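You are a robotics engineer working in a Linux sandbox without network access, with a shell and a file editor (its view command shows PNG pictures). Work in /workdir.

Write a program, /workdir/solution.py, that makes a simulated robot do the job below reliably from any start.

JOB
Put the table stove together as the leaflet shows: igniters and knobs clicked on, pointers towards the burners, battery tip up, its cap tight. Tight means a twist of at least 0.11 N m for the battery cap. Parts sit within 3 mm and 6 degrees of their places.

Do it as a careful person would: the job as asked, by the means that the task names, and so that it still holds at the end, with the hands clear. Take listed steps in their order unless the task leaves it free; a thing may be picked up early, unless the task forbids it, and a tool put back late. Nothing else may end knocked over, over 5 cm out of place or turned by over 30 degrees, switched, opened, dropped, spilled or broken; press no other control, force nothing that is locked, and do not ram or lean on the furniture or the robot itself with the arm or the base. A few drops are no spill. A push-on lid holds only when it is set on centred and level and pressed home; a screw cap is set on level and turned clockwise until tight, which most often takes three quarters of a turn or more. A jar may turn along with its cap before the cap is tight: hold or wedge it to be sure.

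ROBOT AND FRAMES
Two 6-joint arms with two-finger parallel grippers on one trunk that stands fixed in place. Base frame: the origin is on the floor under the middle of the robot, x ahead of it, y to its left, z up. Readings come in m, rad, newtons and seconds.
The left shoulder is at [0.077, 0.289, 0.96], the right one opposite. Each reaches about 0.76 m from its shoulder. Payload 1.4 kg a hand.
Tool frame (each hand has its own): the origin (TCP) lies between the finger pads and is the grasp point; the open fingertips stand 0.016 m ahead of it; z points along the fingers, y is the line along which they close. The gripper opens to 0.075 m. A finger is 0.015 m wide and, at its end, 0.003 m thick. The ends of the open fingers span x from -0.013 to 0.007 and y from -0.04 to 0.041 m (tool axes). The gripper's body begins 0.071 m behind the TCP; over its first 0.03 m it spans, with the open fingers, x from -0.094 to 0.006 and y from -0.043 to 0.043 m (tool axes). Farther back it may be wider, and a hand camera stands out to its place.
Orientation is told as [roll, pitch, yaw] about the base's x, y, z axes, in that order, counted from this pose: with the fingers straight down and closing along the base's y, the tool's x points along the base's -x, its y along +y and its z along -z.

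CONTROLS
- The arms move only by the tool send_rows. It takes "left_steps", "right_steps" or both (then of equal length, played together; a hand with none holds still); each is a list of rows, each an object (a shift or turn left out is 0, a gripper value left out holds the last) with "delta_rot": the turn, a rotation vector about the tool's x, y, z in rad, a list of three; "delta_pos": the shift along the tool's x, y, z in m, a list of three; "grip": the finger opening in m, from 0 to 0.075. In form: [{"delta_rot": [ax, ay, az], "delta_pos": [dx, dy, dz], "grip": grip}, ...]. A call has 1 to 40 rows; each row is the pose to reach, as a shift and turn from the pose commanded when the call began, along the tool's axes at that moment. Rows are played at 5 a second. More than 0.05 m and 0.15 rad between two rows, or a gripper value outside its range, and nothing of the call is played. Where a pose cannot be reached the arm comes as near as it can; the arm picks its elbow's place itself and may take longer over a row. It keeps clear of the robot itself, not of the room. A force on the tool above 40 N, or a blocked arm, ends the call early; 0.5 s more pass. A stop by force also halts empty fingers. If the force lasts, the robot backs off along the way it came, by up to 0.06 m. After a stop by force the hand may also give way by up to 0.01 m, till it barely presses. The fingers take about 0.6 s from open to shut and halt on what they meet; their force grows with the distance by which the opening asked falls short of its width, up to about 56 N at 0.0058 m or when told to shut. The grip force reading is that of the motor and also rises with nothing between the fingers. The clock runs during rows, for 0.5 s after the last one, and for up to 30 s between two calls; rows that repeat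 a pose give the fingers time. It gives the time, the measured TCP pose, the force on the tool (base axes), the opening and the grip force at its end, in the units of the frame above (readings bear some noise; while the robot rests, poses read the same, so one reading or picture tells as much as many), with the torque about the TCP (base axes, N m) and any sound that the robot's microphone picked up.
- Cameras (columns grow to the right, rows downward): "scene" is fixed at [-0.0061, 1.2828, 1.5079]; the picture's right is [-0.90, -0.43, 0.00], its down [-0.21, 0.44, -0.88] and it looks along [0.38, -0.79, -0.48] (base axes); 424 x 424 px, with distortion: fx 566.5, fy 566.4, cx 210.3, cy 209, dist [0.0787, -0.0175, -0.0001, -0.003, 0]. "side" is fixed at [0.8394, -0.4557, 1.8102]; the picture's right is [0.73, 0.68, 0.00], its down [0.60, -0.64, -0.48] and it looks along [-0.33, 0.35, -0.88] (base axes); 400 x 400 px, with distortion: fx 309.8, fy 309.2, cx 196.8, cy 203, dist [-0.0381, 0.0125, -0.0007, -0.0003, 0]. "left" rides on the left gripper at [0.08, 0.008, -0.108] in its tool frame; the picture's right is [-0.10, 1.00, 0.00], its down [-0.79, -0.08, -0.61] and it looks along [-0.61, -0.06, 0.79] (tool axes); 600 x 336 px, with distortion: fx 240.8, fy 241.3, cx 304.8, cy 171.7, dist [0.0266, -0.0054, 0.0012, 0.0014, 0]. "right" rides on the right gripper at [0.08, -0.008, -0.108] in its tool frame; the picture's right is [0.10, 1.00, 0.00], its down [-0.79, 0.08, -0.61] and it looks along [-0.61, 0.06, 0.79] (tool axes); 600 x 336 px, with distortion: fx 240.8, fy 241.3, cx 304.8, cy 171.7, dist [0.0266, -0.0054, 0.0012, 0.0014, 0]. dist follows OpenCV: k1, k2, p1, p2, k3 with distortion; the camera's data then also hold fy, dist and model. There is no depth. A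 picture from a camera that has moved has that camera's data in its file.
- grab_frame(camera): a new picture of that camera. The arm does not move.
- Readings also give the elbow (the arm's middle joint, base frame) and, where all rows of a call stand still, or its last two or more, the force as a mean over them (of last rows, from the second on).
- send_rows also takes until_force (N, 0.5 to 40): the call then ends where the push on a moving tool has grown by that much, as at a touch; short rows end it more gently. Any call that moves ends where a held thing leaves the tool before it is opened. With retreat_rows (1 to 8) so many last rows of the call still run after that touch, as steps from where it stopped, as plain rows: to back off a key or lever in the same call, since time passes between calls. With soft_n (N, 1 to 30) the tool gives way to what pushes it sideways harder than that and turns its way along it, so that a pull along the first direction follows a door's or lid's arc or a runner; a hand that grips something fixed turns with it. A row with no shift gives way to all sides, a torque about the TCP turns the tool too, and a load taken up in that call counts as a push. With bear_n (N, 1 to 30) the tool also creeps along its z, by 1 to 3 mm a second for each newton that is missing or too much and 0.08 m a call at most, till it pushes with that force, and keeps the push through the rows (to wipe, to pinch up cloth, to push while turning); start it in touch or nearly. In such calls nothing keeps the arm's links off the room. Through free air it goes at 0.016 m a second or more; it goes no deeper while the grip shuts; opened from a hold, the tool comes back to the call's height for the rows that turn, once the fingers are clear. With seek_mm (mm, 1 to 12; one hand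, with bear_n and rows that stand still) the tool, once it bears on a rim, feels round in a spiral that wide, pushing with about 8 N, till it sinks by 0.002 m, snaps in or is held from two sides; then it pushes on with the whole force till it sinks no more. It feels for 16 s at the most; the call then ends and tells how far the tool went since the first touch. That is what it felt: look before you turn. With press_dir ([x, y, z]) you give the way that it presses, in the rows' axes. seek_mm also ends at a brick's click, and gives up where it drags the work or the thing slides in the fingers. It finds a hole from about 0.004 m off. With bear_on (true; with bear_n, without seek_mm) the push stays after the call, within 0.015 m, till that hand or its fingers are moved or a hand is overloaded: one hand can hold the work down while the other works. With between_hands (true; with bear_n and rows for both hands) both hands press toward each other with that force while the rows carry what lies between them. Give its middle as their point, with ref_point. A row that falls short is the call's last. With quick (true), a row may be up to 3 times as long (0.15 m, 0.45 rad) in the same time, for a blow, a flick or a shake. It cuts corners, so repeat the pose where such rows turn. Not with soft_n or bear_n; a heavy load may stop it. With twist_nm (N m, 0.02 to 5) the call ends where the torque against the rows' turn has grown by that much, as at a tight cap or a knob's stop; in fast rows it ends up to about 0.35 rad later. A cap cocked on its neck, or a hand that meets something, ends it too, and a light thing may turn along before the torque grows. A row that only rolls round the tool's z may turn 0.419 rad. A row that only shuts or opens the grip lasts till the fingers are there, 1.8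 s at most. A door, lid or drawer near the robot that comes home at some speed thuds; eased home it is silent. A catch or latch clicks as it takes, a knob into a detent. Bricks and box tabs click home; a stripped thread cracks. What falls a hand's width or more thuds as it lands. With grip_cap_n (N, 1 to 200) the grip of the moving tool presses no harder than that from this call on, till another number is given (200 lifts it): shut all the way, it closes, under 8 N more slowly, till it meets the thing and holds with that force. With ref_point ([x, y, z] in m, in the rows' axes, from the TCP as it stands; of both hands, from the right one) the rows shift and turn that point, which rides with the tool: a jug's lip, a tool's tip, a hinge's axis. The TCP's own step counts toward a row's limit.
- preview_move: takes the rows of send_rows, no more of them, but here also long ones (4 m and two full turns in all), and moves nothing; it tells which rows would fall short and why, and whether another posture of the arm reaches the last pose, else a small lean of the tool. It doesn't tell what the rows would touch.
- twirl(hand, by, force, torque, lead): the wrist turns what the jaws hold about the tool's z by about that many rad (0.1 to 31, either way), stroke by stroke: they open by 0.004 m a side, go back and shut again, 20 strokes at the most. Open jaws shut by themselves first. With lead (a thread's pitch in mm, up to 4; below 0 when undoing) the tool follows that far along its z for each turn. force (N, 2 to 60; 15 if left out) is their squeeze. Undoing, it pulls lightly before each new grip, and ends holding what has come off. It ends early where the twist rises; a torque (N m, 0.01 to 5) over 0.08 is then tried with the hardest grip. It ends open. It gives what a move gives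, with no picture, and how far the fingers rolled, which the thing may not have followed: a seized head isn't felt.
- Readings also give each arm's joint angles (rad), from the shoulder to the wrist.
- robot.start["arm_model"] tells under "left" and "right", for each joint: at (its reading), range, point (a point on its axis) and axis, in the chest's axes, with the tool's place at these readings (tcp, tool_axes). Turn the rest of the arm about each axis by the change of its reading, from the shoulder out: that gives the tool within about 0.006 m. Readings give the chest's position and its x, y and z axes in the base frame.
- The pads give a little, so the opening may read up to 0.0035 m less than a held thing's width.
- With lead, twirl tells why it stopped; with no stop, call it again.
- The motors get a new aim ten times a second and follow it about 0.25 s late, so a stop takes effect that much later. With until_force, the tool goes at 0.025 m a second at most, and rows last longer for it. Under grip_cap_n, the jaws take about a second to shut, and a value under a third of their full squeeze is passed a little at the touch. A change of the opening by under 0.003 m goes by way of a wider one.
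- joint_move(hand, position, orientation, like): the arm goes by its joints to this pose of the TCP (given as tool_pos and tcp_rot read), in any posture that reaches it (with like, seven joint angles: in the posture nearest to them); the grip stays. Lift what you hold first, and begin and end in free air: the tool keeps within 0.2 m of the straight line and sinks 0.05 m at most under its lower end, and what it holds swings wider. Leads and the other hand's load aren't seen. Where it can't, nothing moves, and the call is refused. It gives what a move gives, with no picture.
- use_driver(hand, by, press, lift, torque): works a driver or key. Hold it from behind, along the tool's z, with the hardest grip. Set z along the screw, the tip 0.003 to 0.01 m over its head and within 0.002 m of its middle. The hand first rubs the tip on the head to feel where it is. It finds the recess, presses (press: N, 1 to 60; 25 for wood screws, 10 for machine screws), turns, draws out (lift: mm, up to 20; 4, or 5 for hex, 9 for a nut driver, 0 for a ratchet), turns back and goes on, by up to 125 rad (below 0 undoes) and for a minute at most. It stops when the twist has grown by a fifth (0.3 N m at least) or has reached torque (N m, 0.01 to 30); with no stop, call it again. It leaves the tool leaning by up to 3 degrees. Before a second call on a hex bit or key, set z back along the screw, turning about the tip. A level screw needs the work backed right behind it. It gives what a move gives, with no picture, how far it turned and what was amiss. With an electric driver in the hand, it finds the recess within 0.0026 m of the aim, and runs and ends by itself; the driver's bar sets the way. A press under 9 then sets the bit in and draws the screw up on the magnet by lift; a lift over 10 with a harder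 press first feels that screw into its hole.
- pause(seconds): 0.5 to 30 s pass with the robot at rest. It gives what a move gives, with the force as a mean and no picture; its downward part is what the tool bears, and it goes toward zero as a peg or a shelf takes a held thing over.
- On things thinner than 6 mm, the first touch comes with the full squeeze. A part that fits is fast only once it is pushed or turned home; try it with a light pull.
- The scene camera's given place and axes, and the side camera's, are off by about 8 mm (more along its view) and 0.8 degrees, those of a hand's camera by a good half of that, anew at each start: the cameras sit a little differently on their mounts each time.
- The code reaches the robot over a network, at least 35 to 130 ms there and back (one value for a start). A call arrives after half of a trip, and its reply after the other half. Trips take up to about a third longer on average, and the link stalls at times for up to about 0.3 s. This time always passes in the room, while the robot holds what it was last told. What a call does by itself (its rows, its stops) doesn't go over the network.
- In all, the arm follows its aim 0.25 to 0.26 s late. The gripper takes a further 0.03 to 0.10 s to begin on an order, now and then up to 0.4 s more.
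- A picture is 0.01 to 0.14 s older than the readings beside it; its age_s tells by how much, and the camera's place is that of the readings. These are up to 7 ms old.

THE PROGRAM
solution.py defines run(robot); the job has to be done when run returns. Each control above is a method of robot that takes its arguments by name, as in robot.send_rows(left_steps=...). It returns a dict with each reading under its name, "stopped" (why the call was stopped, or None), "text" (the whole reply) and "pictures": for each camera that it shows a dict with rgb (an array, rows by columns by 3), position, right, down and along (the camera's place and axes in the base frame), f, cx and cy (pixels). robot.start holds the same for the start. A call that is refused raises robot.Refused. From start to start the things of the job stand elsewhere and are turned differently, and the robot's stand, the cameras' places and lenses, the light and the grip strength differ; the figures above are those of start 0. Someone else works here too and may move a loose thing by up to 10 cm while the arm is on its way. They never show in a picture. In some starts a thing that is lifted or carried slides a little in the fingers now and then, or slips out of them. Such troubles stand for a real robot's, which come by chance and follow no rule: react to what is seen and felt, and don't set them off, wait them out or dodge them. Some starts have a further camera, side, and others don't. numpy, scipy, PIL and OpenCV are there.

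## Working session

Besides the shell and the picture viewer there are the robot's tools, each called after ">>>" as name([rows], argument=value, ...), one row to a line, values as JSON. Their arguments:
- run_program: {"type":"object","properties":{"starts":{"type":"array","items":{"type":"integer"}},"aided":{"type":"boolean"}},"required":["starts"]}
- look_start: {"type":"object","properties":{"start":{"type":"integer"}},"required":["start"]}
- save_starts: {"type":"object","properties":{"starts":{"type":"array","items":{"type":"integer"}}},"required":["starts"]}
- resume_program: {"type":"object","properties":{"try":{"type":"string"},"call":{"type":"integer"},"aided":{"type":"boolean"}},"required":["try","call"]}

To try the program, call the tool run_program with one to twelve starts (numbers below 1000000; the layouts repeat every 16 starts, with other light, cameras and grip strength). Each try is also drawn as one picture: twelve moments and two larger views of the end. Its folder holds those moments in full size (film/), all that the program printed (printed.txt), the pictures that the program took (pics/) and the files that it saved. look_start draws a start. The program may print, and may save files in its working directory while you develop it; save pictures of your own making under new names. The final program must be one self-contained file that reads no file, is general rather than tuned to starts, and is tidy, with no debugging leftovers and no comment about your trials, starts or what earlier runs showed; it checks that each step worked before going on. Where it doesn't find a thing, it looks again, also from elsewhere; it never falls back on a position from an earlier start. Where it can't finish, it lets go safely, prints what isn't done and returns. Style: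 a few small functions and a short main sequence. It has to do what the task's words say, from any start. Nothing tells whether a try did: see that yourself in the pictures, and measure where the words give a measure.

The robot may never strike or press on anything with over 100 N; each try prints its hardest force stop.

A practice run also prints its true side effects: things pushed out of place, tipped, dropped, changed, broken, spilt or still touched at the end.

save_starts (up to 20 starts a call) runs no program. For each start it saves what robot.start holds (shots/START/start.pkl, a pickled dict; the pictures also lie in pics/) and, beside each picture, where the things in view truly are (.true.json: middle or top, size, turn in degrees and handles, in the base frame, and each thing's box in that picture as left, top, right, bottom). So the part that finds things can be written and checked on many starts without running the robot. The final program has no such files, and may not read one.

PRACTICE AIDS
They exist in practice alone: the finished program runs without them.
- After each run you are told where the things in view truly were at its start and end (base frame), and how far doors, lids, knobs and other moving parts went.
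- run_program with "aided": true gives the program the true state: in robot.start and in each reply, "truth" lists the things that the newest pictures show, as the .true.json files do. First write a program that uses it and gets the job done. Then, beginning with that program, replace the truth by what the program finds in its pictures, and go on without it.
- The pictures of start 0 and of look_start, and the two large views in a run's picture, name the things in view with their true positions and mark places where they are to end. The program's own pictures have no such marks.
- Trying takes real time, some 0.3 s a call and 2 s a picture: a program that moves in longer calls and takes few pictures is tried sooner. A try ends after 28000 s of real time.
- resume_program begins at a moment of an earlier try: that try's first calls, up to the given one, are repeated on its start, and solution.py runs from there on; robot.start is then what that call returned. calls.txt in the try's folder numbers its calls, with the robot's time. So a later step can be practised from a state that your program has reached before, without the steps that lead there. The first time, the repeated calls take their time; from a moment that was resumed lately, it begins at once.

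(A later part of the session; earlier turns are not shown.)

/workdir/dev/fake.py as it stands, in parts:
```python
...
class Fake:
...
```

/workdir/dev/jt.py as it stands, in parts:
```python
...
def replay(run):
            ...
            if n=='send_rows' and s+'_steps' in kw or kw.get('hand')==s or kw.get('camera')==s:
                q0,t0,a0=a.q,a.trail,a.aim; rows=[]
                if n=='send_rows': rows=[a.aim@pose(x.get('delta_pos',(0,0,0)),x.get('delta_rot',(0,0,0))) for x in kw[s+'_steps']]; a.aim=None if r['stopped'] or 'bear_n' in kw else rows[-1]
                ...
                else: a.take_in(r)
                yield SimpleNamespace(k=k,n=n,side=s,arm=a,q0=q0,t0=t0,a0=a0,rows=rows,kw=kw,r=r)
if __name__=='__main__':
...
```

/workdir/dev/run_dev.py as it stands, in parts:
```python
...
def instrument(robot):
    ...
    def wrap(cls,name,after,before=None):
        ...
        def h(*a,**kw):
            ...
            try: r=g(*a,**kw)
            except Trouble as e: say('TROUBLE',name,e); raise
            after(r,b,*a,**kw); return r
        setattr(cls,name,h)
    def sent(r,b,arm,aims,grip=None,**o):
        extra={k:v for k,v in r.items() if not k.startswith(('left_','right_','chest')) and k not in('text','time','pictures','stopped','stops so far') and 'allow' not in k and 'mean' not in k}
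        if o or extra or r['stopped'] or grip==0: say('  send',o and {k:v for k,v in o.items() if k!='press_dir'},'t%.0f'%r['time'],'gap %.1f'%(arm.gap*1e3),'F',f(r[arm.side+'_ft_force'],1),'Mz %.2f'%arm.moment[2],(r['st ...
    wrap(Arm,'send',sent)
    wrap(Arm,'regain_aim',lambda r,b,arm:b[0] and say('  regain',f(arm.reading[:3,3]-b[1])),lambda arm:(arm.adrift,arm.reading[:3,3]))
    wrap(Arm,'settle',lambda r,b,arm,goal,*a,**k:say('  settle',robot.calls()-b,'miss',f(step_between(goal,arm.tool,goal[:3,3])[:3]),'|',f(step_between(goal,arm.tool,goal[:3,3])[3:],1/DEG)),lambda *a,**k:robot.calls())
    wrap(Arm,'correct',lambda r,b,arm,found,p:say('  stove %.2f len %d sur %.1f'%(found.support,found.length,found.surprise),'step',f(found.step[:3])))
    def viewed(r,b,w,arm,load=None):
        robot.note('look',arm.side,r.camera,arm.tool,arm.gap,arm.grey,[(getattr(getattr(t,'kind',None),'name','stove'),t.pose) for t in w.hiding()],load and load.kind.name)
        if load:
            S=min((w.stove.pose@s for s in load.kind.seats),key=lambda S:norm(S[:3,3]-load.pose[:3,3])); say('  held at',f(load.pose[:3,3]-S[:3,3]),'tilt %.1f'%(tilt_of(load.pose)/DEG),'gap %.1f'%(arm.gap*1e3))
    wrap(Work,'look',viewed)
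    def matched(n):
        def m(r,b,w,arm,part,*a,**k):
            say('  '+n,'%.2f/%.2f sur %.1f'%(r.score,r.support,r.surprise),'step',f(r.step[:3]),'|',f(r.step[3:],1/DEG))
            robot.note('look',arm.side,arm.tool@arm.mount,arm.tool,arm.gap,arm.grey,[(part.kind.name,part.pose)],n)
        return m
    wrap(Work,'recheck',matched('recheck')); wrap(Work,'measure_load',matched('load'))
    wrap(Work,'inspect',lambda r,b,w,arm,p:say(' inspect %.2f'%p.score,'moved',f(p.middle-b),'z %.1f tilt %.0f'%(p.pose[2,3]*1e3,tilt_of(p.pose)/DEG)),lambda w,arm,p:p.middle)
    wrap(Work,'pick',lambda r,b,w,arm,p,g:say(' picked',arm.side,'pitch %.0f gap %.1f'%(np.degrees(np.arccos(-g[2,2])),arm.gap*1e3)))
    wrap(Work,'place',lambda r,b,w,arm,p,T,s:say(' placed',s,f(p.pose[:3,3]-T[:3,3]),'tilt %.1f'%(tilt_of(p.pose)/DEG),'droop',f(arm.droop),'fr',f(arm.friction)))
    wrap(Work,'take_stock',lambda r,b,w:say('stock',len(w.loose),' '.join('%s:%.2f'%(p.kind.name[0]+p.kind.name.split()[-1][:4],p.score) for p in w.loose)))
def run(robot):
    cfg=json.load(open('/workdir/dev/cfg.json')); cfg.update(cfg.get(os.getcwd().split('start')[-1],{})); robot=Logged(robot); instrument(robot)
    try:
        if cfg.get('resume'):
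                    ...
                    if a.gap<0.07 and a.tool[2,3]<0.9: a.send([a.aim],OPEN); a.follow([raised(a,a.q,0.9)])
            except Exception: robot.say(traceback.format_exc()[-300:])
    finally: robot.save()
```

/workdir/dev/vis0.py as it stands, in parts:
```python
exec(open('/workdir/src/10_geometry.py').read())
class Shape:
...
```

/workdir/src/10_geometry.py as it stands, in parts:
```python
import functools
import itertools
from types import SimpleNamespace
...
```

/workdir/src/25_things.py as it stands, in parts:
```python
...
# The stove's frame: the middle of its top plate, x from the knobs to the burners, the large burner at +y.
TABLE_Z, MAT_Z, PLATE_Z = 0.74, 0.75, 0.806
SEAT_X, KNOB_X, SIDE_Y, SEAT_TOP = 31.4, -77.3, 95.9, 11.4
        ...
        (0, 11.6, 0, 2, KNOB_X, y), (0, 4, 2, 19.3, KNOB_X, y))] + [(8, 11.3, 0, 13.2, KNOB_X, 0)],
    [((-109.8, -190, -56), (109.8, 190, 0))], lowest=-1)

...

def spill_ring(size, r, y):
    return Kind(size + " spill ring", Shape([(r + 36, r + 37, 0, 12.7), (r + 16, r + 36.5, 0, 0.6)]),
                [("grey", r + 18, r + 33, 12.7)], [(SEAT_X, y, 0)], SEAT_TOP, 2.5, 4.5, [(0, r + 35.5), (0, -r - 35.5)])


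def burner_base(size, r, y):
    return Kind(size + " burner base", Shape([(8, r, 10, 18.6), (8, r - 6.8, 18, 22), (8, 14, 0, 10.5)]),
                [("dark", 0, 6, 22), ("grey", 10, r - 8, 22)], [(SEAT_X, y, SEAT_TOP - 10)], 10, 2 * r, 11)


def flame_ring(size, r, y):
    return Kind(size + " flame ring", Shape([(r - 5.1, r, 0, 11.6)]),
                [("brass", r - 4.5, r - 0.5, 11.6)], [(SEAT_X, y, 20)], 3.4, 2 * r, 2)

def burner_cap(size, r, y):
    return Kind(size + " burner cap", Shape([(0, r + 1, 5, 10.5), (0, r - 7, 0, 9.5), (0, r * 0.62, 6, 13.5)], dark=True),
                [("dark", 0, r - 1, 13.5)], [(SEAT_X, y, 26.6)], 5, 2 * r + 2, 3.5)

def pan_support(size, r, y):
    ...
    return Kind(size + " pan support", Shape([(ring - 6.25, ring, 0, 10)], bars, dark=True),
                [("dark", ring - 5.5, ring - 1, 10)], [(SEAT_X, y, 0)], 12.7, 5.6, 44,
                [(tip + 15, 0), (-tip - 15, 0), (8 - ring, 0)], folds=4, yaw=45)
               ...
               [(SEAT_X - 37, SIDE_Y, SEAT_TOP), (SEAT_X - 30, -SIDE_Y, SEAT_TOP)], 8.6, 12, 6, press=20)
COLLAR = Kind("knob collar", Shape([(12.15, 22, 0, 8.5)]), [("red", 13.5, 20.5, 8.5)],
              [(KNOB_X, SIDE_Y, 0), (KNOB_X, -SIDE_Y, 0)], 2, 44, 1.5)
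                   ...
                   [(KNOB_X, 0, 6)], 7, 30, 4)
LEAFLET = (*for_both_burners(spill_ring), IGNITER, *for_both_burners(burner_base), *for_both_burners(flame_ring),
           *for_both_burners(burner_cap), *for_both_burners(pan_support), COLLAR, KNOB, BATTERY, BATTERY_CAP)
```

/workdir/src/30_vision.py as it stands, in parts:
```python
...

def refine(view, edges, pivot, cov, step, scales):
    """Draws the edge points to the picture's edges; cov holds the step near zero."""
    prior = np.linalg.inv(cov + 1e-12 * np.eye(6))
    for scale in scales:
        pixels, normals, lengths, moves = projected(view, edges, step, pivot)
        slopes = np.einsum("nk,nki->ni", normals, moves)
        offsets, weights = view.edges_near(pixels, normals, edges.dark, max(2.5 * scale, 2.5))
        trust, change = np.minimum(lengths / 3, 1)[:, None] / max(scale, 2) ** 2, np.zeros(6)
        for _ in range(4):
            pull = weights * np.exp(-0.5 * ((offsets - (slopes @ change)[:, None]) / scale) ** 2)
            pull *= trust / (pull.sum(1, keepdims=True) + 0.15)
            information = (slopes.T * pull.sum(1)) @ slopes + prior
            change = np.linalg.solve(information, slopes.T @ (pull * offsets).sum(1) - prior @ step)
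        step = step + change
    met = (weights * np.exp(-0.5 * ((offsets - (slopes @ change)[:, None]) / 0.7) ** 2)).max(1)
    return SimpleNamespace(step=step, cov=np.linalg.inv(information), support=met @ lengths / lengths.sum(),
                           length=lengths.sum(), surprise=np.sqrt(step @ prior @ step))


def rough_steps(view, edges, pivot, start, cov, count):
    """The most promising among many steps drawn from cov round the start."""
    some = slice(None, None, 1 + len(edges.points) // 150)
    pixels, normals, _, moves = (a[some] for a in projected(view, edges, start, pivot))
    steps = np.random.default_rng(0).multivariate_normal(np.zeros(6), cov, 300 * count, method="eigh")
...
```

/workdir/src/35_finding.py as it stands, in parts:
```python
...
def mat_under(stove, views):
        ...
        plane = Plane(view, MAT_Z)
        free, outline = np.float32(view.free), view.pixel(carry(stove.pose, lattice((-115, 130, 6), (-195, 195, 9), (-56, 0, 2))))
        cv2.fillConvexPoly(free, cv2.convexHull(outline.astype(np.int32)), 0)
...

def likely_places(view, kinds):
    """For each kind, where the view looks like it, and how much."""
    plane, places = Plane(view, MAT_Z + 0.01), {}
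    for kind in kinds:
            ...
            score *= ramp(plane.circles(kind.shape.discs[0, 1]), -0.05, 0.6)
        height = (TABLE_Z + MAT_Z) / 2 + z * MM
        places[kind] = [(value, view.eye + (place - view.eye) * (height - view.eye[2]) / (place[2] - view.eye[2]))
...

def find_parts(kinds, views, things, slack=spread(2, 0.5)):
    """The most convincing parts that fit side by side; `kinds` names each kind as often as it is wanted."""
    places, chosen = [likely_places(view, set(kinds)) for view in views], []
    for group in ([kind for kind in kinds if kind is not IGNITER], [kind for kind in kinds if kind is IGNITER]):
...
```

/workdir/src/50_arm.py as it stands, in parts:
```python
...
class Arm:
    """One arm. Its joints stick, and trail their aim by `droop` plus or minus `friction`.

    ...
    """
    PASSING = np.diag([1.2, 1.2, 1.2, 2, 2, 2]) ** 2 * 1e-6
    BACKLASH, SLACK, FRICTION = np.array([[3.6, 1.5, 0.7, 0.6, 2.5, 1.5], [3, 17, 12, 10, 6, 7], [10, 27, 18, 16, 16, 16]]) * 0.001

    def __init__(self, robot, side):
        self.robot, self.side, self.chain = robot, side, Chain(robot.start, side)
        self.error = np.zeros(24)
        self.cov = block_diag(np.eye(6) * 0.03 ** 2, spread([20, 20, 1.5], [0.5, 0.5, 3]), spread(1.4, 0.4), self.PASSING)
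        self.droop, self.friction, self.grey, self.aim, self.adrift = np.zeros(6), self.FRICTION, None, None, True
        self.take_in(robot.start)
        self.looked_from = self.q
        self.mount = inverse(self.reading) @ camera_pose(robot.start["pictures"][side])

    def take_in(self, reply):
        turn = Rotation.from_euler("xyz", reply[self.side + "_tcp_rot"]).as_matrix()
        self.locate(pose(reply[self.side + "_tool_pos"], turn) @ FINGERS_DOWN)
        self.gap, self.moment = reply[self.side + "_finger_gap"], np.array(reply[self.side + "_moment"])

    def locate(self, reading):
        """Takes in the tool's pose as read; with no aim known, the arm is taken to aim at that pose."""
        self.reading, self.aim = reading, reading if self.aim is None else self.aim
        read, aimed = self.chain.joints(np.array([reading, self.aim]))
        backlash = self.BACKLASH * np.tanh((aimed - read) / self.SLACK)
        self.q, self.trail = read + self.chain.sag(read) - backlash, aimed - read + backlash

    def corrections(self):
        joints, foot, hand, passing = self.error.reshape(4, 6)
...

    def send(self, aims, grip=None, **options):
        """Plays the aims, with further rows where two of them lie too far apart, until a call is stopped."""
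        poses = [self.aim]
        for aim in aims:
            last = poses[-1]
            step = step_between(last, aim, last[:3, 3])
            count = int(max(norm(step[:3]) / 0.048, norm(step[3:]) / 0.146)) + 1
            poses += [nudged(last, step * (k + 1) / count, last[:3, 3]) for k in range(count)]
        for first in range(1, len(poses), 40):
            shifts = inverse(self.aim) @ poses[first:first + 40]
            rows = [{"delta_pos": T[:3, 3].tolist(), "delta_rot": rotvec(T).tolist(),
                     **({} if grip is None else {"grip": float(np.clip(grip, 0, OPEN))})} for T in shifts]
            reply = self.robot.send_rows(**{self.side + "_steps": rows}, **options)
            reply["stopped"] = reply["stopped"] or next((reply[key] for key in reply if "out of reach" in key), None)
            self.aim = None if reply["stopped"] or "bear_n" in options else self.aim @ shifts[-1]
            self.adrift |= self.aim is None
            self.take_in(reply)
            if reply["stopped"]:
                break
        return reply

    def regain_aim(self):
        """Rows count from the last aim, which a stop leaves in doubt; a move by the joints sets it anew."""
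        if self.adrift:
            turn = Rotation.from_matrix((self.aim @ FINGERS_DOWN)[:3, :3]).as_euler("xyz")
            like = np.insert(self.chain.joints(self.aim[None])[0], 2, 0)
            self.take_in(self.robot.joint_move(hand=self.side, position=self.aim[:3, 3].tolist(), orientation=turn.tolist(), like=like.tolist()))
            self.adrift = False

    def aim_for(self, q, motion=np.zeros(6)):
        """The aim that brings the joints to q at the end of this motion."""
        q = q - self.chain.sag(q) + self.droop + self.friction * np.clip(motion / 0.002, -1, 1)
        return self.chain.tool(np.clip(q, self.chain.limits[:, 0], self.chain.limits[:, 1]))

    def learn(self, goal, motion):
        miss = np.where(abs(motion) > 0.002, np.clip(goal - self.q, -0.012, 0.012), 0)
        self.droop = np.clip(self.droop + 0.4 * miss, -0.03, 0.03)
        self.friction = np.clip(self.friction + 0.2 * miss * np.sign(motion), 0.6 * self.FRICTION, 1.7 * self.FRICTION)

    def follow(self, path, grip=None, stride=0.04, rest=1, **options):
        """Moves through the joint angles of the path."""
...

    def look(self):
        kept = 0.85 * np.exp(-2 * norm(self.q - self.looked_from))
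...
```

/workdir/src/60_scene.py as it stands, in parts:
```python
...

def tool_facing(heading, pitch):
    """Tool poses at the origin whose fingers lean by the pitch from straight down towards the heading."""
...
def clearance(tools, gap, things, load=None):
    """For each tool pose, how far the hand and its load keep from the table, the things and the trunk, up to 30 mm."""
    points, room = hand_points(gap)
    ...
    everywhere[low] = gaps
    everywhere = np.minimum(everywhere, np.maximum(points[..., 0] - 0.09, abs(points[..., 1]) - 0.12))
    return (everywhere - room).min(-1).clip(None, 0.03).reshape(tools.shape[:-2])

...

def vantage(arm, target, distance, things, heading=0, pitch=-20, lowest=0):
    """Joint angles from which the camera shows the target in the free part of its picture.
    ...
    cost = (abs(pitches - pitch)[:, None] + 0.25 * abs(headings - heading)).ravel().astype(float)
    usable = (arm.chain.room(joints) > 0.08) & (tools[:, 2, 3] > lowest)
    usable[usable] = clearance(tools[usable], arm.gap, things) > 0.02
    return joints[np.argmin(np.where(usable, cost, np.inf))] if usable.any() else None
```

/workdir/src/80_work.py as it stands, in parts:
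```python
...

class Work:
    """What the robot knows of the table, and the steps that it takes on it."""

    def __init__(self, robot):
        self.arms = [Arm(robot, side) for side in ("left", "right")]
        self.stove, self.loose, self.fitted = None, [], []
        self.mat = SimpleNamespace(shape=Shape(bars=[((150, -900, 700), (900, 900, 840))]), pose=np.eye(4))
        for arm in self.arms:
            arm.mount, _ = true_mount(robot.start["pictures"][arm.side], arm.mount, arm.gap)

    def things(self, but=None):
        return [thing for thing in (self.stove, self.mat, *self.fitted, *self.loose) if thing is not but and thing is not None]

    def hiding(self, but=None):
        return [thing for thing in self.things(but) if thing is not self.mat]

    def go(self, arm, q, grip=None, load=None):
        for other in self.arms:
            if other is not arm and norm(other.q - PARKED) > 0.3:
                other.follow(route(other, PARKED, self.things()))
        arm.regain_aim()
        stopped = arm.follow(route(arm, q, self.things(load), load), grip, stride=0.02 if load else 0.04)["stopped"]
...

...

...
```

View /workdir/v/a.png

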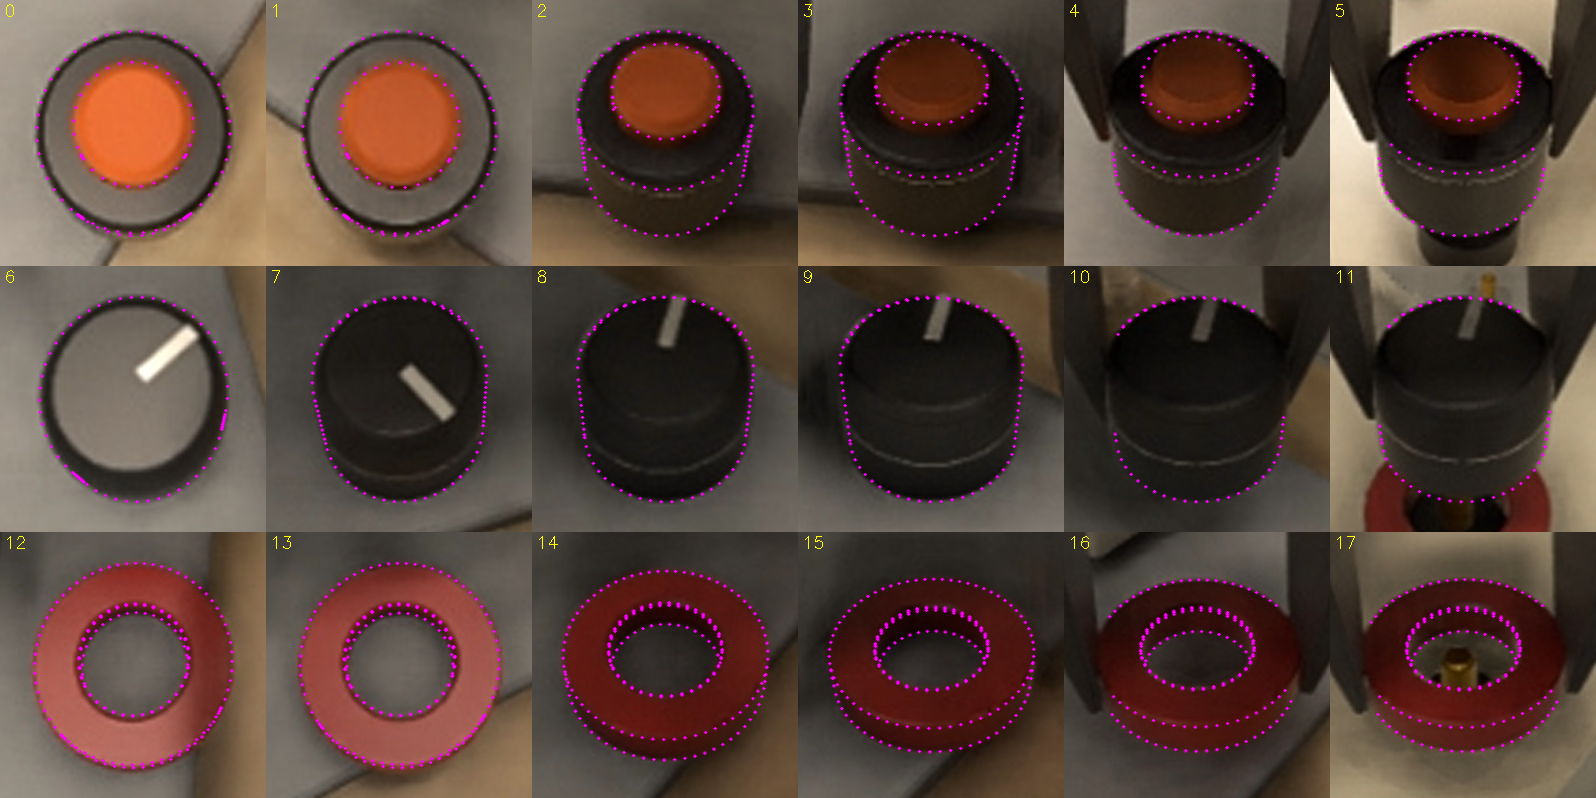

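```bash
cd /workdir; python - <<'E'
def sub(f,a,b,n=1):
    s=open(f).read(); assert a in s,(f,a); open(f,'w').write(s.replace(a,b) if n==0 else s.replace(a,b,n))
def between(f,a,b,new):
    s=open(f).read(); i=s.index(a); j=s.index(b,i) if b else len(s); open(f,'w').write(s[:i]+new+s[j:])
f='src/25_things.py'
sub(f,"0.74, 0.75, 0.806","0.74, 0.75, 0.805"); sub(f,"-190, -56)","-190, -55)")
between(f,"def spill_ring","def burner_base",'''def spill_ring(size, r, y):
    rim = r * 8 / 7 + 32.85
    return Kind(size + " spill ring", Shape([(rim - 1.3, rim, 0, 12.5), (r + 16, rim - 0.5, 0, 0.6)]),
                [("grey", r + 18, rim - 4, 12.5)], [(SEAT_X, y, 0)], SEAT_TOP, 4.5, 4, [(0, rim - 1.5), (0, 1.5 - rim)])


''')
sub(f,"[(SEAT_X, y, SEAT_TOP - 10)], 10, 2 * r, 11)","[(SEAT_X, y, 2.5)], 9, 2 * r, 11.5)")
sub(f,"[(SEAT_X, y, 20)], 3.4, 2 * r, 2)","[(SEAT_X, y, 21)], 3.5, 2 * r, 3)")
sub(f,"[(SEAT_X, y, 26.6)], 5, 2 * r + 2, 3.5)","[(SEAT_X, y, 27)], 5.5, 2 * r + 2, 3.5)")
sub(f,"12.7, 5.6, 44,","12.5, 6.5, 44,")
between(f,"COLLAR = ","LEAFLET = ",'''COLLAR = Kind("knob collar", Shape([(12.2, 22, 0, 8.2)]), [("red", 13.5, 20.5, 8.2)],
              [(KNOB_X, SIDE_Y, 0), (KNOB_X, -SIDE_Y, 0)], 2, 44, 2)
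KNOB = Kind("knob", Shape([(0, 17, 0, 20), (0, 15.5, 10, 22)], dark=True), [("dark", 0, 14, 22), ("dark", 17, 17, 12)],
            [(KNOB_X, SIDE_Y, 9), (KNOB_X, -SIDE_Y, 9)], 10.5, 34, 6, folds=1, press=20)
BATTERY = Kind("battery", Shape([(0, 7, 0, 35), (0, 7, 35, 49)]), [("green", 7, 7, 20), ("green", 7, 7, 30), ("grey", 7, 7, 42)],
               [(KNOB_X, 0, -33)], 46, 14, 37)
BATTERY_CAP = Kind("battery cap", Shape([(0, 16.5, 0, 21.4), (0, 9.9, 20, 27.3)]), [("orange", 0, 8, 27.3), ("dark", 16.5, 16.5, 14)],
                   [(KNOB_X, 0, 4)], 13, 33, 7)
''')
f='src/30_vision.py'
between(f,"def refine(","def rough_steps",'''def refine(view, edges, pivot, cov, step, scales):
    """Draws the edge points to the picture's edges; cov holds the step near zero.

    Blur lets outlines look a little fatter or thinner, so a seventh unknown moves all of them outwards.
    """
    prior, step = np.linalg.inv(block_diag(cov + 1e-12 * np.eye(6), 0.35 ** 2)), np.r_[step, 0]
    for scale in scales:
        pixels, normals, lengths, moves = projected(view, edges, step[:6], pivot)
        slopes = np.c_[np.einsum("nk,nki->ni", normals, moves), np.ones(len(pixels))]
        offsets, weights = view.edges_near(pixels + step[6] * normals, normals, edges.dark, max(2.5 * scale, 2.5))
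        trust, change = np.minimum(lengths / 3, 1)[:, None] / max(scale, 2) ** 2, np.zeros(7)
        for _ in range(4):
            pull = weights * np.exp(-0.5 * ((offsets - (slopes @ change)[:, None]) / scale) ** 2)
            pull *= trust / (pull.sum(1, keepdims=True) + 0.15)
            information = (slopes.T * pull.sum(1)) @ slopes + prior
            change = np.linalg.solve(information, slopes.T @ (pull * offsets).sum(1) - prior @ step)
        step = step + change
    met = (weights * np.exp(-0.5 * ((offsets - (slopes @ change)[:, None]) / 0.7) ** 2)).max(1)
    return SimpleNamespace(step=step[:6], cov=np.linalg.inv(information)[:6, :6], support=met @ lengths / lengths.sum(),
                           length=lengths.sum(), surprise=np.sqrt(step @ prior @ step))


''')
f='src/35_finding.py'
sub(f,"(-56, 0, 2)","(-55, 0, 2)")
sub(f,'''def likely_places(view, kinds):
    """For each kind, where the view looks like it, and how much."""
    plane, places = Plane(view, MAT_Z + 0.01), {}''','''def likely_places(view, kinds, level):
    """For each kind, where the view looks like such a part standing at about that level, and how much."""
    plane, places = Plane(view, level + 0.012), {}''')
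sub(f,"height = (TABLE_Z + MAT_Z) / 2 + z * MM","height = level + z * MM")
sub(f,'''def find_parts(kinds, views, things, slack=spread(2, 0.5)):''','''def find_parts(kinds, views, things, slack=spread(2, 0.5), level=MAT_Z - 0.003):''')
sub(f,"likely_places(view, set(kinds)) for","likely_places(view, set(kinds), level) for")
f='src/50_arm.py'
between(f,"    PASSING = ","    def corrections",'''    PASSING = np.diag([1.2, 1.2, 1.2, 2, 2, 2]) ** 2 * 1e-6
    BACKLASH, SLACK, FRICTION, BACK_OFF = 0.001 * np.array([
        [3.6, 1.5, 0.7, 0.6, 2.5, 1.5], [3, 17, 12, 10, 6, 7], [10, 25, 17, 16, 16, 16], [8, -20, -20, 40, 20, 20]])

    def __init__(self, robot, side):
        self.robot, self.side, self.chain = robot, side, Chain(robot.start, side)
        self.error = np.zeros(24)
        self.cov = block_diag(np.eye(6) * 0.03 ** 2, spread([20, 20, 1.5], [0.5, 0.5, 3]), spread(1.4, 0.4), self.PASSING)
        self.droop, self.grey, self.aim, self.sounds = np.zeros(6), None, None, ""
        self.take_in(robot.start)
        self.looked_from = self.q
        self.mount = inverse(self.reading) @ camera_pose(robot.start["pictures"][side])

    def take_in(self, reply):
        """Takes in the readings; with no aim known, the arm is taken to aim at the pose that it has."""
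        turn = Rotation.from_euler("xyz", reply[self.side + "_tcp_rot"]).as_matrix()
        self.reading = pose(reply[self.side + "_tool_pos"], turn) @ FINGERS_DOWN
        self.aim = self.reading if self.aim is None else self.aim
        read, aimed = self.chain.joints(np.array([self.reading, self.aim]))
        self.q = read + self.chain.sag(read) - self.BACKLASH * np.tanh((aimed - read) / self.SLACK)
        self.gap, self.sounds = reply[self.side + "_finger_gap"], self.sounds + str(reply.get("heard", ""))

''')
between(f,"    def send(","    def look(",'''    def send(self, aims, grip=None, **options):
        """Plays the aims, with further rows where two of them lie too far apart; tells why it was stopped, if it was."""
        poses = [self.aim]
        for aim in aims:
            last = poses[-1]
            step = step_between(last, aim, last[:3, 3])
            count = int(max(norm(step[:3]) / 0.048, norm(step[3:]) / 0.146)) + 1
            poses += [nudged(last, step * (k + 1) / count, last[:3, 3]) for k in range(count)]
        for first in range(1, len(poses), 40):
            shifts = inverse(self.aim) @ poses[first:first + 40]
            rows = [{"delta_pos": T[:3, 3].tolist(), "delta_rot": rotvec(T).tolist(),
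                     **({} if grip is None else {"grip": float(np.clip(grip, 0, OPEN))})} for T in shifts]
            reply = self.robot.send_rows(**{self.side + "_steps": rows}, **options)
            stopped = reply["stopped"] or next((reply[key] for key in reply if "out of reach" in key), None)
            self.aim = None if stopped or "bear_n" in options else self.aim @ shifts[-1]
            aim_lost = self.aim is None
            self.take_in(reply)
            if aim_lost:
                self.ease()
            if stopped:
                return stopped

    def ease(self):
        """Sets the aim anew, at rest where the arm is: rows count from it, and a stop or a push leaves it unknown."""
        aim = self.aim_for(self.q)
        turn = Rotation.from_matrix((aim @ FINGERS_DOWN)[:3, :3]).as_euler("xyz")
        with contextlib.suppress(self.robot.Refused):
            reply = self.robot.joint_move(hand=self.side, position=aim[:3, 3].tolist(), orientation=turn.tolist(),
                                          like=np.insert(self.q, 2, 0).tolist())
            self.aim = aim
            self.take_in(reply)

    def aim_for(self, q, motion=np.zeros(6)):
        """The aim that brings the joints to q at the end of this motion."""
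        q = q - self.chain.sag(q) + self.droop + self.FRICTION * np.clip(motion / 0.002, -1, 1)
        return self.chain.tool(np.clip(q, self.chain.limits[:, 0], self.chain.limits[:, 1]))

    def aims_along(self, path, stride):
        aims = []
        for last, q in itertools.pairwise(path):
            step = step_between(self.chain.tool(last), self.chain.tool(q), self.chain.tool(last)[:3, 3])
            count = int(max(norm(step[:3]) / stride, norm(step[3:]) / 0.135, abs(q - last).max() / 0.2)) + 1
            aims += [self.aim_for(last + (q - last) * (k + 1) / count, q - last) for k in range(count)]
        return aims

    def follow(self, path, grip=None, stride=0.04, **options):
        """Moves through the joint angles of the path."""
        aims = self.aims_along([self.q, *path], stride)
        return self.send(aims + aims[-1:], grip, **options)

    def approach(self, goal, grip=None, learn=True):
        """Comes down to the tool pose slowly and always from the same side, so that the joints trail alike each time."""
        q = self.joints_for(goal)
        aims = self.aims_along([self.q, q + self.BACK_OFF], 0.008) + self.aims_along([q + self.BACK_OFF, q], 0.002)
        stopped = self.send(aims + aims[-1:] * 2, grip)
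        if stopped:
            raise Trouble("the arm was stopped: " + stopped)
        if learn:
            self.droop = np.clip(self.droop + 0.7 * np.clip(q - self.q, -0.025, 0.025), -0.05, 0.05)

    def rise(self, by, stride=0.008):
        return self.follow([raised(self, self.q, self.tool[2, 3] + by)], stride=stride)

    def grip(self, opening):
        self.send([self.aim], opening)

    def downwards(self):
        return (-UP @ self.aim[:3, :3]).tolist()

''')
sub(f,"Its joints stick, and trail their aim by `droop` plus or minus `friction`.","Its joints stick, and trail their aim by `droop` plus or minus FRICTION.")
sub('src/10_geometry.py',"import functools\n","import contextlib\nimport functools\n")
f='src/60_scene.py'
sub(f,"the table, the things and the trunk, up to","the table and the things, up to")
sub(f,"    everywhere = np.minimum(everywhere, np.maximum(points[..., 0] - 0.09, abs(points[..., 1]) - 0.12))\n","")
sub(f,'''def vantage(arm, target, distance, things, heading=0, pitch=-20, lowest=0):''','''def vantage(arm, target, distance, things, heading, pitch):''')
sub(f,"    usable = (arm.chain.room(joints) > 0.08) & (tools[:, 2, 3] > lowest)\n","""    usable = arm.chain.room(joints) > 0.08
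    for thing in things:
        back = inverse(thing.pose)
        cost += 40 * thing.shape.hides(carry(back @ tools, [arm.mount[:3, 3]])[:, 0], carry(back, target))
""")
sub(f,'''def tool_facing(''','''STAND = SimpleNamespace(shape=Shape(bars=[((-200, -450, 700), (165, 450, 862))]), pose=np.eye(4))


def tool_facing(''')
f='src/80_work.py'
between(f,"class Work:",None,'''class Work:
    """What the robot knows of the table, and the steps that it takes on it."""

    def __init__(self, robot):
        self.arms = [Arm(robot, side) for side in ("left", "right")]
        self.stove, self.loose, self.fitted = None, [], []
        self.mat = SimpleNamespace(shape=Shape(bars=[((150, -900, 700), (900, 900, 815))]), pose=np.eye(4))
        for arm in self.arms:
            arm.mount, _ = true_mount(robot.start["pictures"][arm.side], arm.mount, arm.gap)
            arm.ease()

    def things(self, but=None):
        return [*self.hiding(but), self.mat, STAND]

    def hiding(self, but=None):
        return [thing for thing in (self.stove, *self.fitted, *self.loose) if thing is not but and thing is not None]

    def park(self, arm):
        if norm(arm.q - PARKED) > 0.3:
            arm.follow(route(arm, PARKED, self.things()))

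    def go(self, arm, q, grip=None, load=None):
        for other in self.arms:
            if other is not arm:
                self.park(other)
        stopped = arm.follow(route(arm, q, self.things(load), load), grip, stride=0.025 if load else 0.04)
        if stopped:
            raise Trouble("the arm was stopped: " + stopped)

    def look(self, arm, load=None):
        """A view from the arm's camera; what it shows of the stove corrects the arm's pose first."""
        picture, pivot = arm.look(), arm.tool[:3, 3]
        if load:
            load.pose = arm.tool @ load.in_hand
        found = fit(arm.view(picture), [self.stove, *self.fitted], pivot, arm.doubt(pivot), self.loose)
        if found.support > 0.45 and found.length > 250 and found.surprise < 6:
            arm.correct(found, pivot)
        if load:
            load.pose = arm.tool @ load.in_hand
        return arm.view(picture)

    def views_of(self, arm, place, distance, wishes, but=None):
        views = []
        for heading, pitch in wishes:
            q = vantage(arm, place, distance, self.things(but), heading, pitch)
            if q is not None and norm(q - arm.q) > 0.1:
                self.go(arm, q, OPEN)
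            if q is not None:
                views.append(self.look(arm))
        return views

    def find_stove(self, arm):
        for x, y in ((0.52, 0), (0.44, 0), (0.6, 0), (0.52, 0.12), (0.52, -0.12)):
            self.go(arm, vantage(arm, np.array([x, y, PLATE_Z + 0.011]), 0.3, self.things(), 0, -15), OPEN)
            picture = arm.look()
            seen = stove_sighting(arm.view(picture))
            if seen is not None:
                self.stove = self.stove or SimpleNamespace(shape=STOVE, pose=pose([*seen[:2, 3], PLATE_Z], UP * yaw_of(seen)))
                pivot = self.stove.pose[:3, 3]
                start = step_between(self.stove.pose, seen, pivot)
                arm.correct(fit(arm.view(picture), [self.stove], pivot, arm.doubt(pivot), tries=0, start=start), pivot)
                arm.grey = mat_colour(arm.view(picture), self.stove)
                return
        raise Trouble("the stove was not found")

    def survey(self, arm):
        """Views of the arm's half of the table."""
        views = []
        for q in SURVEY:
            self.go(arm, np.array(q), OPEN)
            views.append(self.look(arm))
        return views

    def take_stock(self):
        views = []
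        for arm in self.arms:
            self.find_stove(arm)
            place = self.stove.pose[:3, 3] + [-0.02, 0.05 * np.sign(arm.chain.foot[1]), 0.012]
            self.views_of(arm, place, 0.22, ((70, -15), (-70, -5), (0, 30)))
            views += self.survey(arm)
        self.mat = mat_under(self.stove, views)
        self.loose = find_parts([kind for kind in LEAFLET for _ in kind.seats], views, [self.stove])
        for part in self.loose:
            squared_up(part)

    def plan(self, part, seat):
        things = self.things(part)
        return next_leg(self.arms, part, seat, things, lambda: free_spots(part.kind, self.stove, self.mat, things))

    def nearest_arm(self, place):
        return min(self.arms, key=lambda arm: norm(arm.chain.foot - place))

    def inspect(self, arm, part):
        """Looks at the part closely from two sides and takes in how it lies now; tells whether it was there."""
        others, slack = self.hiding(part), spread(1, 0.3)
        views = self.views_of(arm, part.middle, 0.16 + 0.8 * part.shape.radius, ((-55, 10), (55, 10)), part)
        known = best_pose([Part(part.kind, part.pose, part.cov + spread(4, 3))], views, others, slack)
        fresh = candidates(part.kind, views, [likely_places(view, [part.kind], MAT_Z - 0.003) for view in views], others, slack)
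        best = max([known, *fresh], key=lambda found: found.score - 0.3 * norm(found.middle - part.middle))
        if best.score < 0.3:
            return False
        shift, part.pose, part.cov, part.score = norm(best.middle - part.middle), best.pose, best.cov + spread(0.7, 0.5), best.score
        squared_up(part)
        if part.kind is KNOB:
            part.pose = part.pose @ pose(turn=UP * pointer_of(views[-1], part))
        return shift < 0.025 or self.inspect(arm, part)

    def search(self, kind, views):
        """Adds the most convincing part of this kind that the views show besides the known ones."""
        found = [part for level in (MAT_Z - 0.003, PLATE_Z) for part in find_parts([kind], views, self.hiding(), level=level)]
        for part in sorted(found, key=lambda part: -part.score)[:1]:
            squared_up(part)
            self.loose.append(part)
        return bool(found)

    def find(self, kind, seat):
        """A loose part of this kind, seen from close by. Where it is gone, looks round that place, then all over the table."""
        for attempt in range(5):
            parts = sorted((part for part in self.loose if part.kind is kind), key=lambda part: norm(part.middle - seat[:3, 3]))
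            if not parts:
                self.search(kind, [view for arm in self.arms for view in self.survey(arm)])
                continue
            part, arm = parts[0], self.nearest_arm(parts[0].middle)
            with contextlib.suppress(Trouble):
                arm = self.plan(part, seat).arm
            if self.inspect(arm, part):
                return part
            self.loose.remove(part)
            if attempt < 2:
                self.search(kind, self.views_of(self.nearest_arm(part.middle), part.middle, 0.29, ((-60, -5), (0, -20), (60, -5))))
        raise Trouble("it was not found")

    def recheck(self, arm, part):
        found = part.match(arm.view(arm.look()), self.hiding(part), STEADY, 3)
        if found.support > 0.3:
            part.take_in(found, STEADY)
        return found

    def pick(self, arm, part, grasp):
        kind = part.kind
        above = 0.02 + (0.015 if part.lying else part.shape.top - kind.tip)
        self.go(arm, arm.joints_for(lifted(part.pose @ grasp, above)), min(opening_for(kind) + 0.015, OPEN))
        if self.recheck(arm, part).support < 0.3:
            raise Trouble("it has been moved")
        for height in (0.003, 0, 0):
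            arm.approach(lifted(part.pose @ grasp, height), opening_for(kind))
            self.recheck(arm, part)
            if norm((arm.tool - part.pose @ grasp)[:3, 3]) < 0.002:
                break
        pinch, nominal = np.array([0, 0, 0.01]), inverse(grasp)
        slip = step_between(nominal, inverse(arm.tool) @ part.pose, pinch) * [1, 0, 1, 0, 1, 0]
        arm.grip(0)
        part.in_hand = part.taken = nudged(nominal, slip, pinch)
        part.doubt = spread([1.2, 0.4, 1], [1.5, 2, 1.5])
        arm.rise(0.025, 0.005)
        if not self.holds(arm, part):
            raise Trouble("the grasp missed it")

    def holds(self, arm, part):
        return -0.0035 < arm.gap - part.kind.width < 0.002

    def measure_load(self, arm, part):
        """Looks how the part sits between the fingers: as it was taken, unless it has clearly slid."""
        view, axes, slack = self.look(arm, part), both_axes(arm.tool), spread(0.2, 0.1)
        if not self.holds(arm, part):
            raise Trouble("it slipped out of the fingers")
        steady, slid = (Part(part.kind, arm.tool @ part.taken, axes @ (part.doubt + more) @ axes.T)
                        for more in (0, spread([3, 0.3, 3], [3, 6, 3])))
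        for guess, tries in ((steady, 2), (slid, 6)):
            guess.found = guess.match(view, [], slack, tries)
            guess.take_in(guess.found, slack)
        best = slid if slid.found.support > steady.found.support + 0.08 else steady
        if part.kind is KNOB:
            best.pose = best.pose @ pose(turn=UP * pointer_of(view, best))
        if best.found.support > 0.25:
            part.pose, part.in_hand = best.pose, inverse(arm.tool) @ best.pose
        if best is slid:
            part.taken = part.in_hand
        return best.found

    def line_up(self, arm, part, target, height):
        """Brings the held part to that height over the target."""
        for more in (0.012, 0, 0, 0, 0):
            self.measure_load(arm, part)
            off = step_between(lifted(target, height), part.pose, target[:3, 3] + UP * height)
            if norm(off[:2]) < 0.0012 and abs(off[2]) < 0.003 and norm(off[3:5]) < 2 * DEG:
                break
            arm.approach(lifted(target, height + more) @ inverse(part.in_hand))

    def push_home(self, arm, part, seat):
        """Feels the part into its seat; tells whether it went all the way, and clicked if it is one that does."""
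        kind, arm.sounds = part.kind, ""
        arm.approach(lifted(seat, max(kind.sink - 0.003, -0.001)) @ inverse(part.in_hand), learn=False)
        arm.send([arm.aim] * 3, bear_n=kind.press or 6, seek_mm=5, press_dir=arm.downwards())
        self.measure_load(arm, part)
        if kind.press:
            return "snap" in arm.sounds
        return part.pose[2, 3] - seat[2, 3] < max(0.0025, 0.35 * kind.sink)

    def place(self, arm, part, target, seated):
        height = part.kind.sink * seated + 0.005
        self.go(arm, arm.joints_for(lifted(target, height + 0.022) @ inverse(part.in_hand)), load=part)
        for _ in range(3):
            self.line_up(arm, part, target, height)
            if not seated:
                arm.approach(lifted(target, -0.001) @ inverse(part.in_hand), learn=False)
            if not seated or self.push_home(arm, part, target):
                return
            arm.rise(target[2, 3] + height + 0.01 - part.pose[2, 3])
        raise Trouble("it did not go home")

    def let_go(self, arm, part):
        part.pose, part.cov = arm.tool @ part.in_hand, spread(2, 3)
        arm.grip(min(part.kind.width + 0.014, OPEN))
        arm.rise(0.04)

    def tighten(self, arm, cap):
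        """Turns the cap clockwise about its own axis, stroke by stroke, till the twist rises."""
        tools = cap.pose @ turns(UP, -0.125 * np.arange(17)) @ inverse(cap.in_hand)
        free = (arm.chain.room(arm.joints_for(tools)) > 0.05) & (clearance(tools, cap.kind.width + 0.012, self.things(cap)) > 0)
        tools = tools[:max(np.cumprod(free).sum(), 4)]
        for _ in range(8):
            stopped = arm.follow(arm.joints_for(tools[1:]), bear_n=4, press_dir=arm.downwards(), twist_nm=self.TWIST)
            self.measure_load(arm, cap)
            if stopped:
                return
            arm.grip(cap.kind.width + 0.012)
            arm.follow(arm.joints_for(tools[-2::-1]))
            arm.approach(tools[0])
            arm.grip(0)
    TWIST = 0.25

    def sits(self, arm, part, seat):
        """Whether the view from just above shows the part in its seat."""
        view = self.look(arm)
        seen = Part(part.kind, seat, spread([2, 2, 1], [2, 2, 3]))
        found = seen.match(view, self.hiding(part), STEADY, 3)
        seen.take_in(found, STEADY)
        self.last = seen, found
        return found.support > 0.3 and norm(seen.middle - carry(seat, UP * part.shape.top / 2)) < 0.003 and tilt_of(seen.pose) < 5 * DEG

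    def carry_over(self, part, leg):
        """Takes the part one leg of its way; if it can't be placed there, it goes back to where it was."""
        arm, origin, droop = leg.arm, part.pose, leg.arm.droop
        try:
            self.pick(arm, part, leg.grasp)
            droop = arm.droop
            self.place(arm, part, leg.target, leg.last)
            if leg.last and part.kind is BATTERY_CAP:
                self.tighten(arm, part)
        except Trouble:
            if self.holds(arm, part):
                with contextlib.suppress(Trouble):
                    self.place(arm, part, origin, False)
            raise
        finally:
            arm.droop = droop
            if self.holds(arm, part):
                self.let_go(arm, part)

    def fit_part(self, kind, seat):
        seat, trouble = self.stove.pose @ seat, "it does not sit right"
        for _ in range(self.TRIES):
            try:
                part = self.find(kind, seat)
                leg = self.plan(part, seat)
                self.carry_over(part, leg)
                if leg.last and self.sits(leg.arm, part, leg.target):
                    part.pose = leg.target
                    self.loose.remove(part)
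                    self.fitted.append(part)
                    return
            except Trouble as error:
                trouble = error
        raise Trouble(f"{kind.name}: {trouble}")
    TRIES = 3
''')
f='dev/run_dev.py'
between(f,"    def sent(","def run(",'''    def sent(r,b,arm,aims,grip=None,**o):
        R=[x for x in robot.log[b:] if x[0]=='send_rows'][-1][2]; went=[v for k,v in R.items() if 'first touch' in k]
        if o or r or 'heard' in R: say('  send',{k:v for k,v in o.items() if k!='press_dir'} or '','t%.0f'%R['time'],'F',f(R[arm.side+'_ft_force'],1),'Mz %.2f'%R[arm.side+'_moment'][2],(r or '')[:100],R.get('heard',''),went and 'went '+f(went))
    wrap(Arm,'send',sent,lambda *a,**k:len(robot.log))
    wrap(Arm,'ease',lambda r,b,arm:norm(arm.reading[:3,3]-b)>0.002 and say('  ease',f(arm.reading[:3,3]-b)),lambda arm:arm.reading[:3,3])
    wrap(Arm,'approach',lambda r,b,arm,goal,*a,**k:say('  appr',f(step_between(goal,arm.tool,goal[:3,3])[:3]),'|',f(step_between(goal,arm.tool,goal[:3,3])[3:],1/DEG)))
    wrap(Arm,'correct',lambda r,b,arm,found,p:say('  stove %.2f len %d sur %.1f'%(found.support,found.length,found.surprise),'step',f(found.step[:3])))
    def viewed(r,b,w,arm,load=None): robot.note('look',arm.side,r.camera,arm.tool,arm.gap,arm.grey,[(getattr(getattr(t,'kind',None),'name','stove'),t.pose) for t in w.hiding()],load and load.kind.name)
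    wrap(Work,'look',viewed)
    def matched(n):
        def m(r,b,w,arm,part,*a,**k):
            x=''
            if n=='load':
                S=min((w.stove.pose@s for s in part.kind.seats),key=lambda S:norm(S[:3,3]-part.pose[:3,3])); x='at '+f(part.pose[:3,3]-S[:3,3])+' tilt %.1f gap %.1f'%(tilt_of(part.pose)/DEG,arm.gap*1e3)+(' SLID' if part.taken is not b else '')+(' yaw %.1f'%(wrapped(yaw_of(part.pose)-yaw_of(S),2*np.pi/part.kind.folds)/DEG) if part.kind.folds else '')
            say('  '+n,'%.2f sur %.1f'%(r.support,r.surprise),'step',f(r.step[:3]),x)
            robot.note('look',arm.side,arm.tool@arm.mount,arm.tool,arm.gap,arm.grey,[(part.kind.name,part.pose)],n)
        return m
    wrap(Work,'recheck',matched('recheck')); wrap(Work,'measure_load',matched('load'),lambda w,arm,p:p.taken)
    wrap(Work,'inspect',lambda r,b,w,arm,p:say(' inspect',r,'%.2f'%p.score,'moved',f(p.middle-b),'at',f(p.pose[:3,3]),'tilt %.0f'%(tilt_of(p.pose)/DEG)),lambda w,arm,p:p.middle)
    wrap(Work,'search',lambda r,b,w,k,v:say(' search',len(v),r,r and '%.2f '%w.loose[-1].score+f(w.loose[-1].middle)))
    wrap(Work,'pick',lambda r,b,w,arm,p,g:say(' picked',arm.side,'z %.1f pitch %.0f gap %.1f'%(p.pose[2,3]*1e3,np.degrees(np.arccos(-g[2,2])),arm.gap*1e3)))
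    for n in('plan','place','find','fit_part','go'): wrap(Work,n,lambda *a,**k:0)
    wrap(Work,'sits',lambda r,b,w,arm,p,T:say(' sits',r,'%.2f'%w.last[1].support,f(w.last[0].pose[:3,3]-T[:3,3]),'tilt %.1f'%(tilt_of(w.last[0].pose)/DEG),'droop',f(arm.droop)))
    wrap(Work,'take_stock',lambda r,b,w:say('stock',len(w.loose),' '.join('%s:%.2f'%(p.kind.name[0]+p.kind.name.split()[-1][:4],p.score) for p in w.loose),'mat',f(w.mat.shape.bars[0,:,:2])))
''')
between(f,"            except Trouble as e:\n                for a","            except Exception","            except Trouble as e: pass\n")
sub(f,"robot=Logged(robot); instrument(robot)","robot=Logged(robot); instrument(robot); exec(cfg.get('patch',''),globals())")
sub(f,"format_exc()[-300:]","format_exc()[-700:]")
sub('dev/jt.py',"q0,t0,a0=a.q,a.trail,a.aim","q0,a0=a.q,a.aim"); sub('dev/jt.py',"                yield SimpleNamespace(k=k,n=n,side=s,arm=a,q0=q0,t0=t0,","                a.trail=a.chain.joints(a.aim[None])[0]-a.q+a.chain.sag(a.q)\n                yield SimpleNamespace(k=k,n=n,side=s,arm=a,q0=q0,")
E
cat > dev/cfg.json <<'E'
{"31":{"only":[0,1,10,11]},"47":{"only":[2,3]},"63":{"only":[5,7,9]},"79":{"only":[12,13,14,15]},"95":{"only":[16,17]},
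"111":{"only":[2,4,1],"patch":"_p=Work.push_home\nWork.push_home=lambda s,a,p,T:_p(s,a,p,pose([0.002,0.002,0])@T)"}}
E
python dev/build.py dev/logw.py dev/run_dev.py; python -m pyflakes solution.py 2>/dev/null | head
```

```text
(no output)
```

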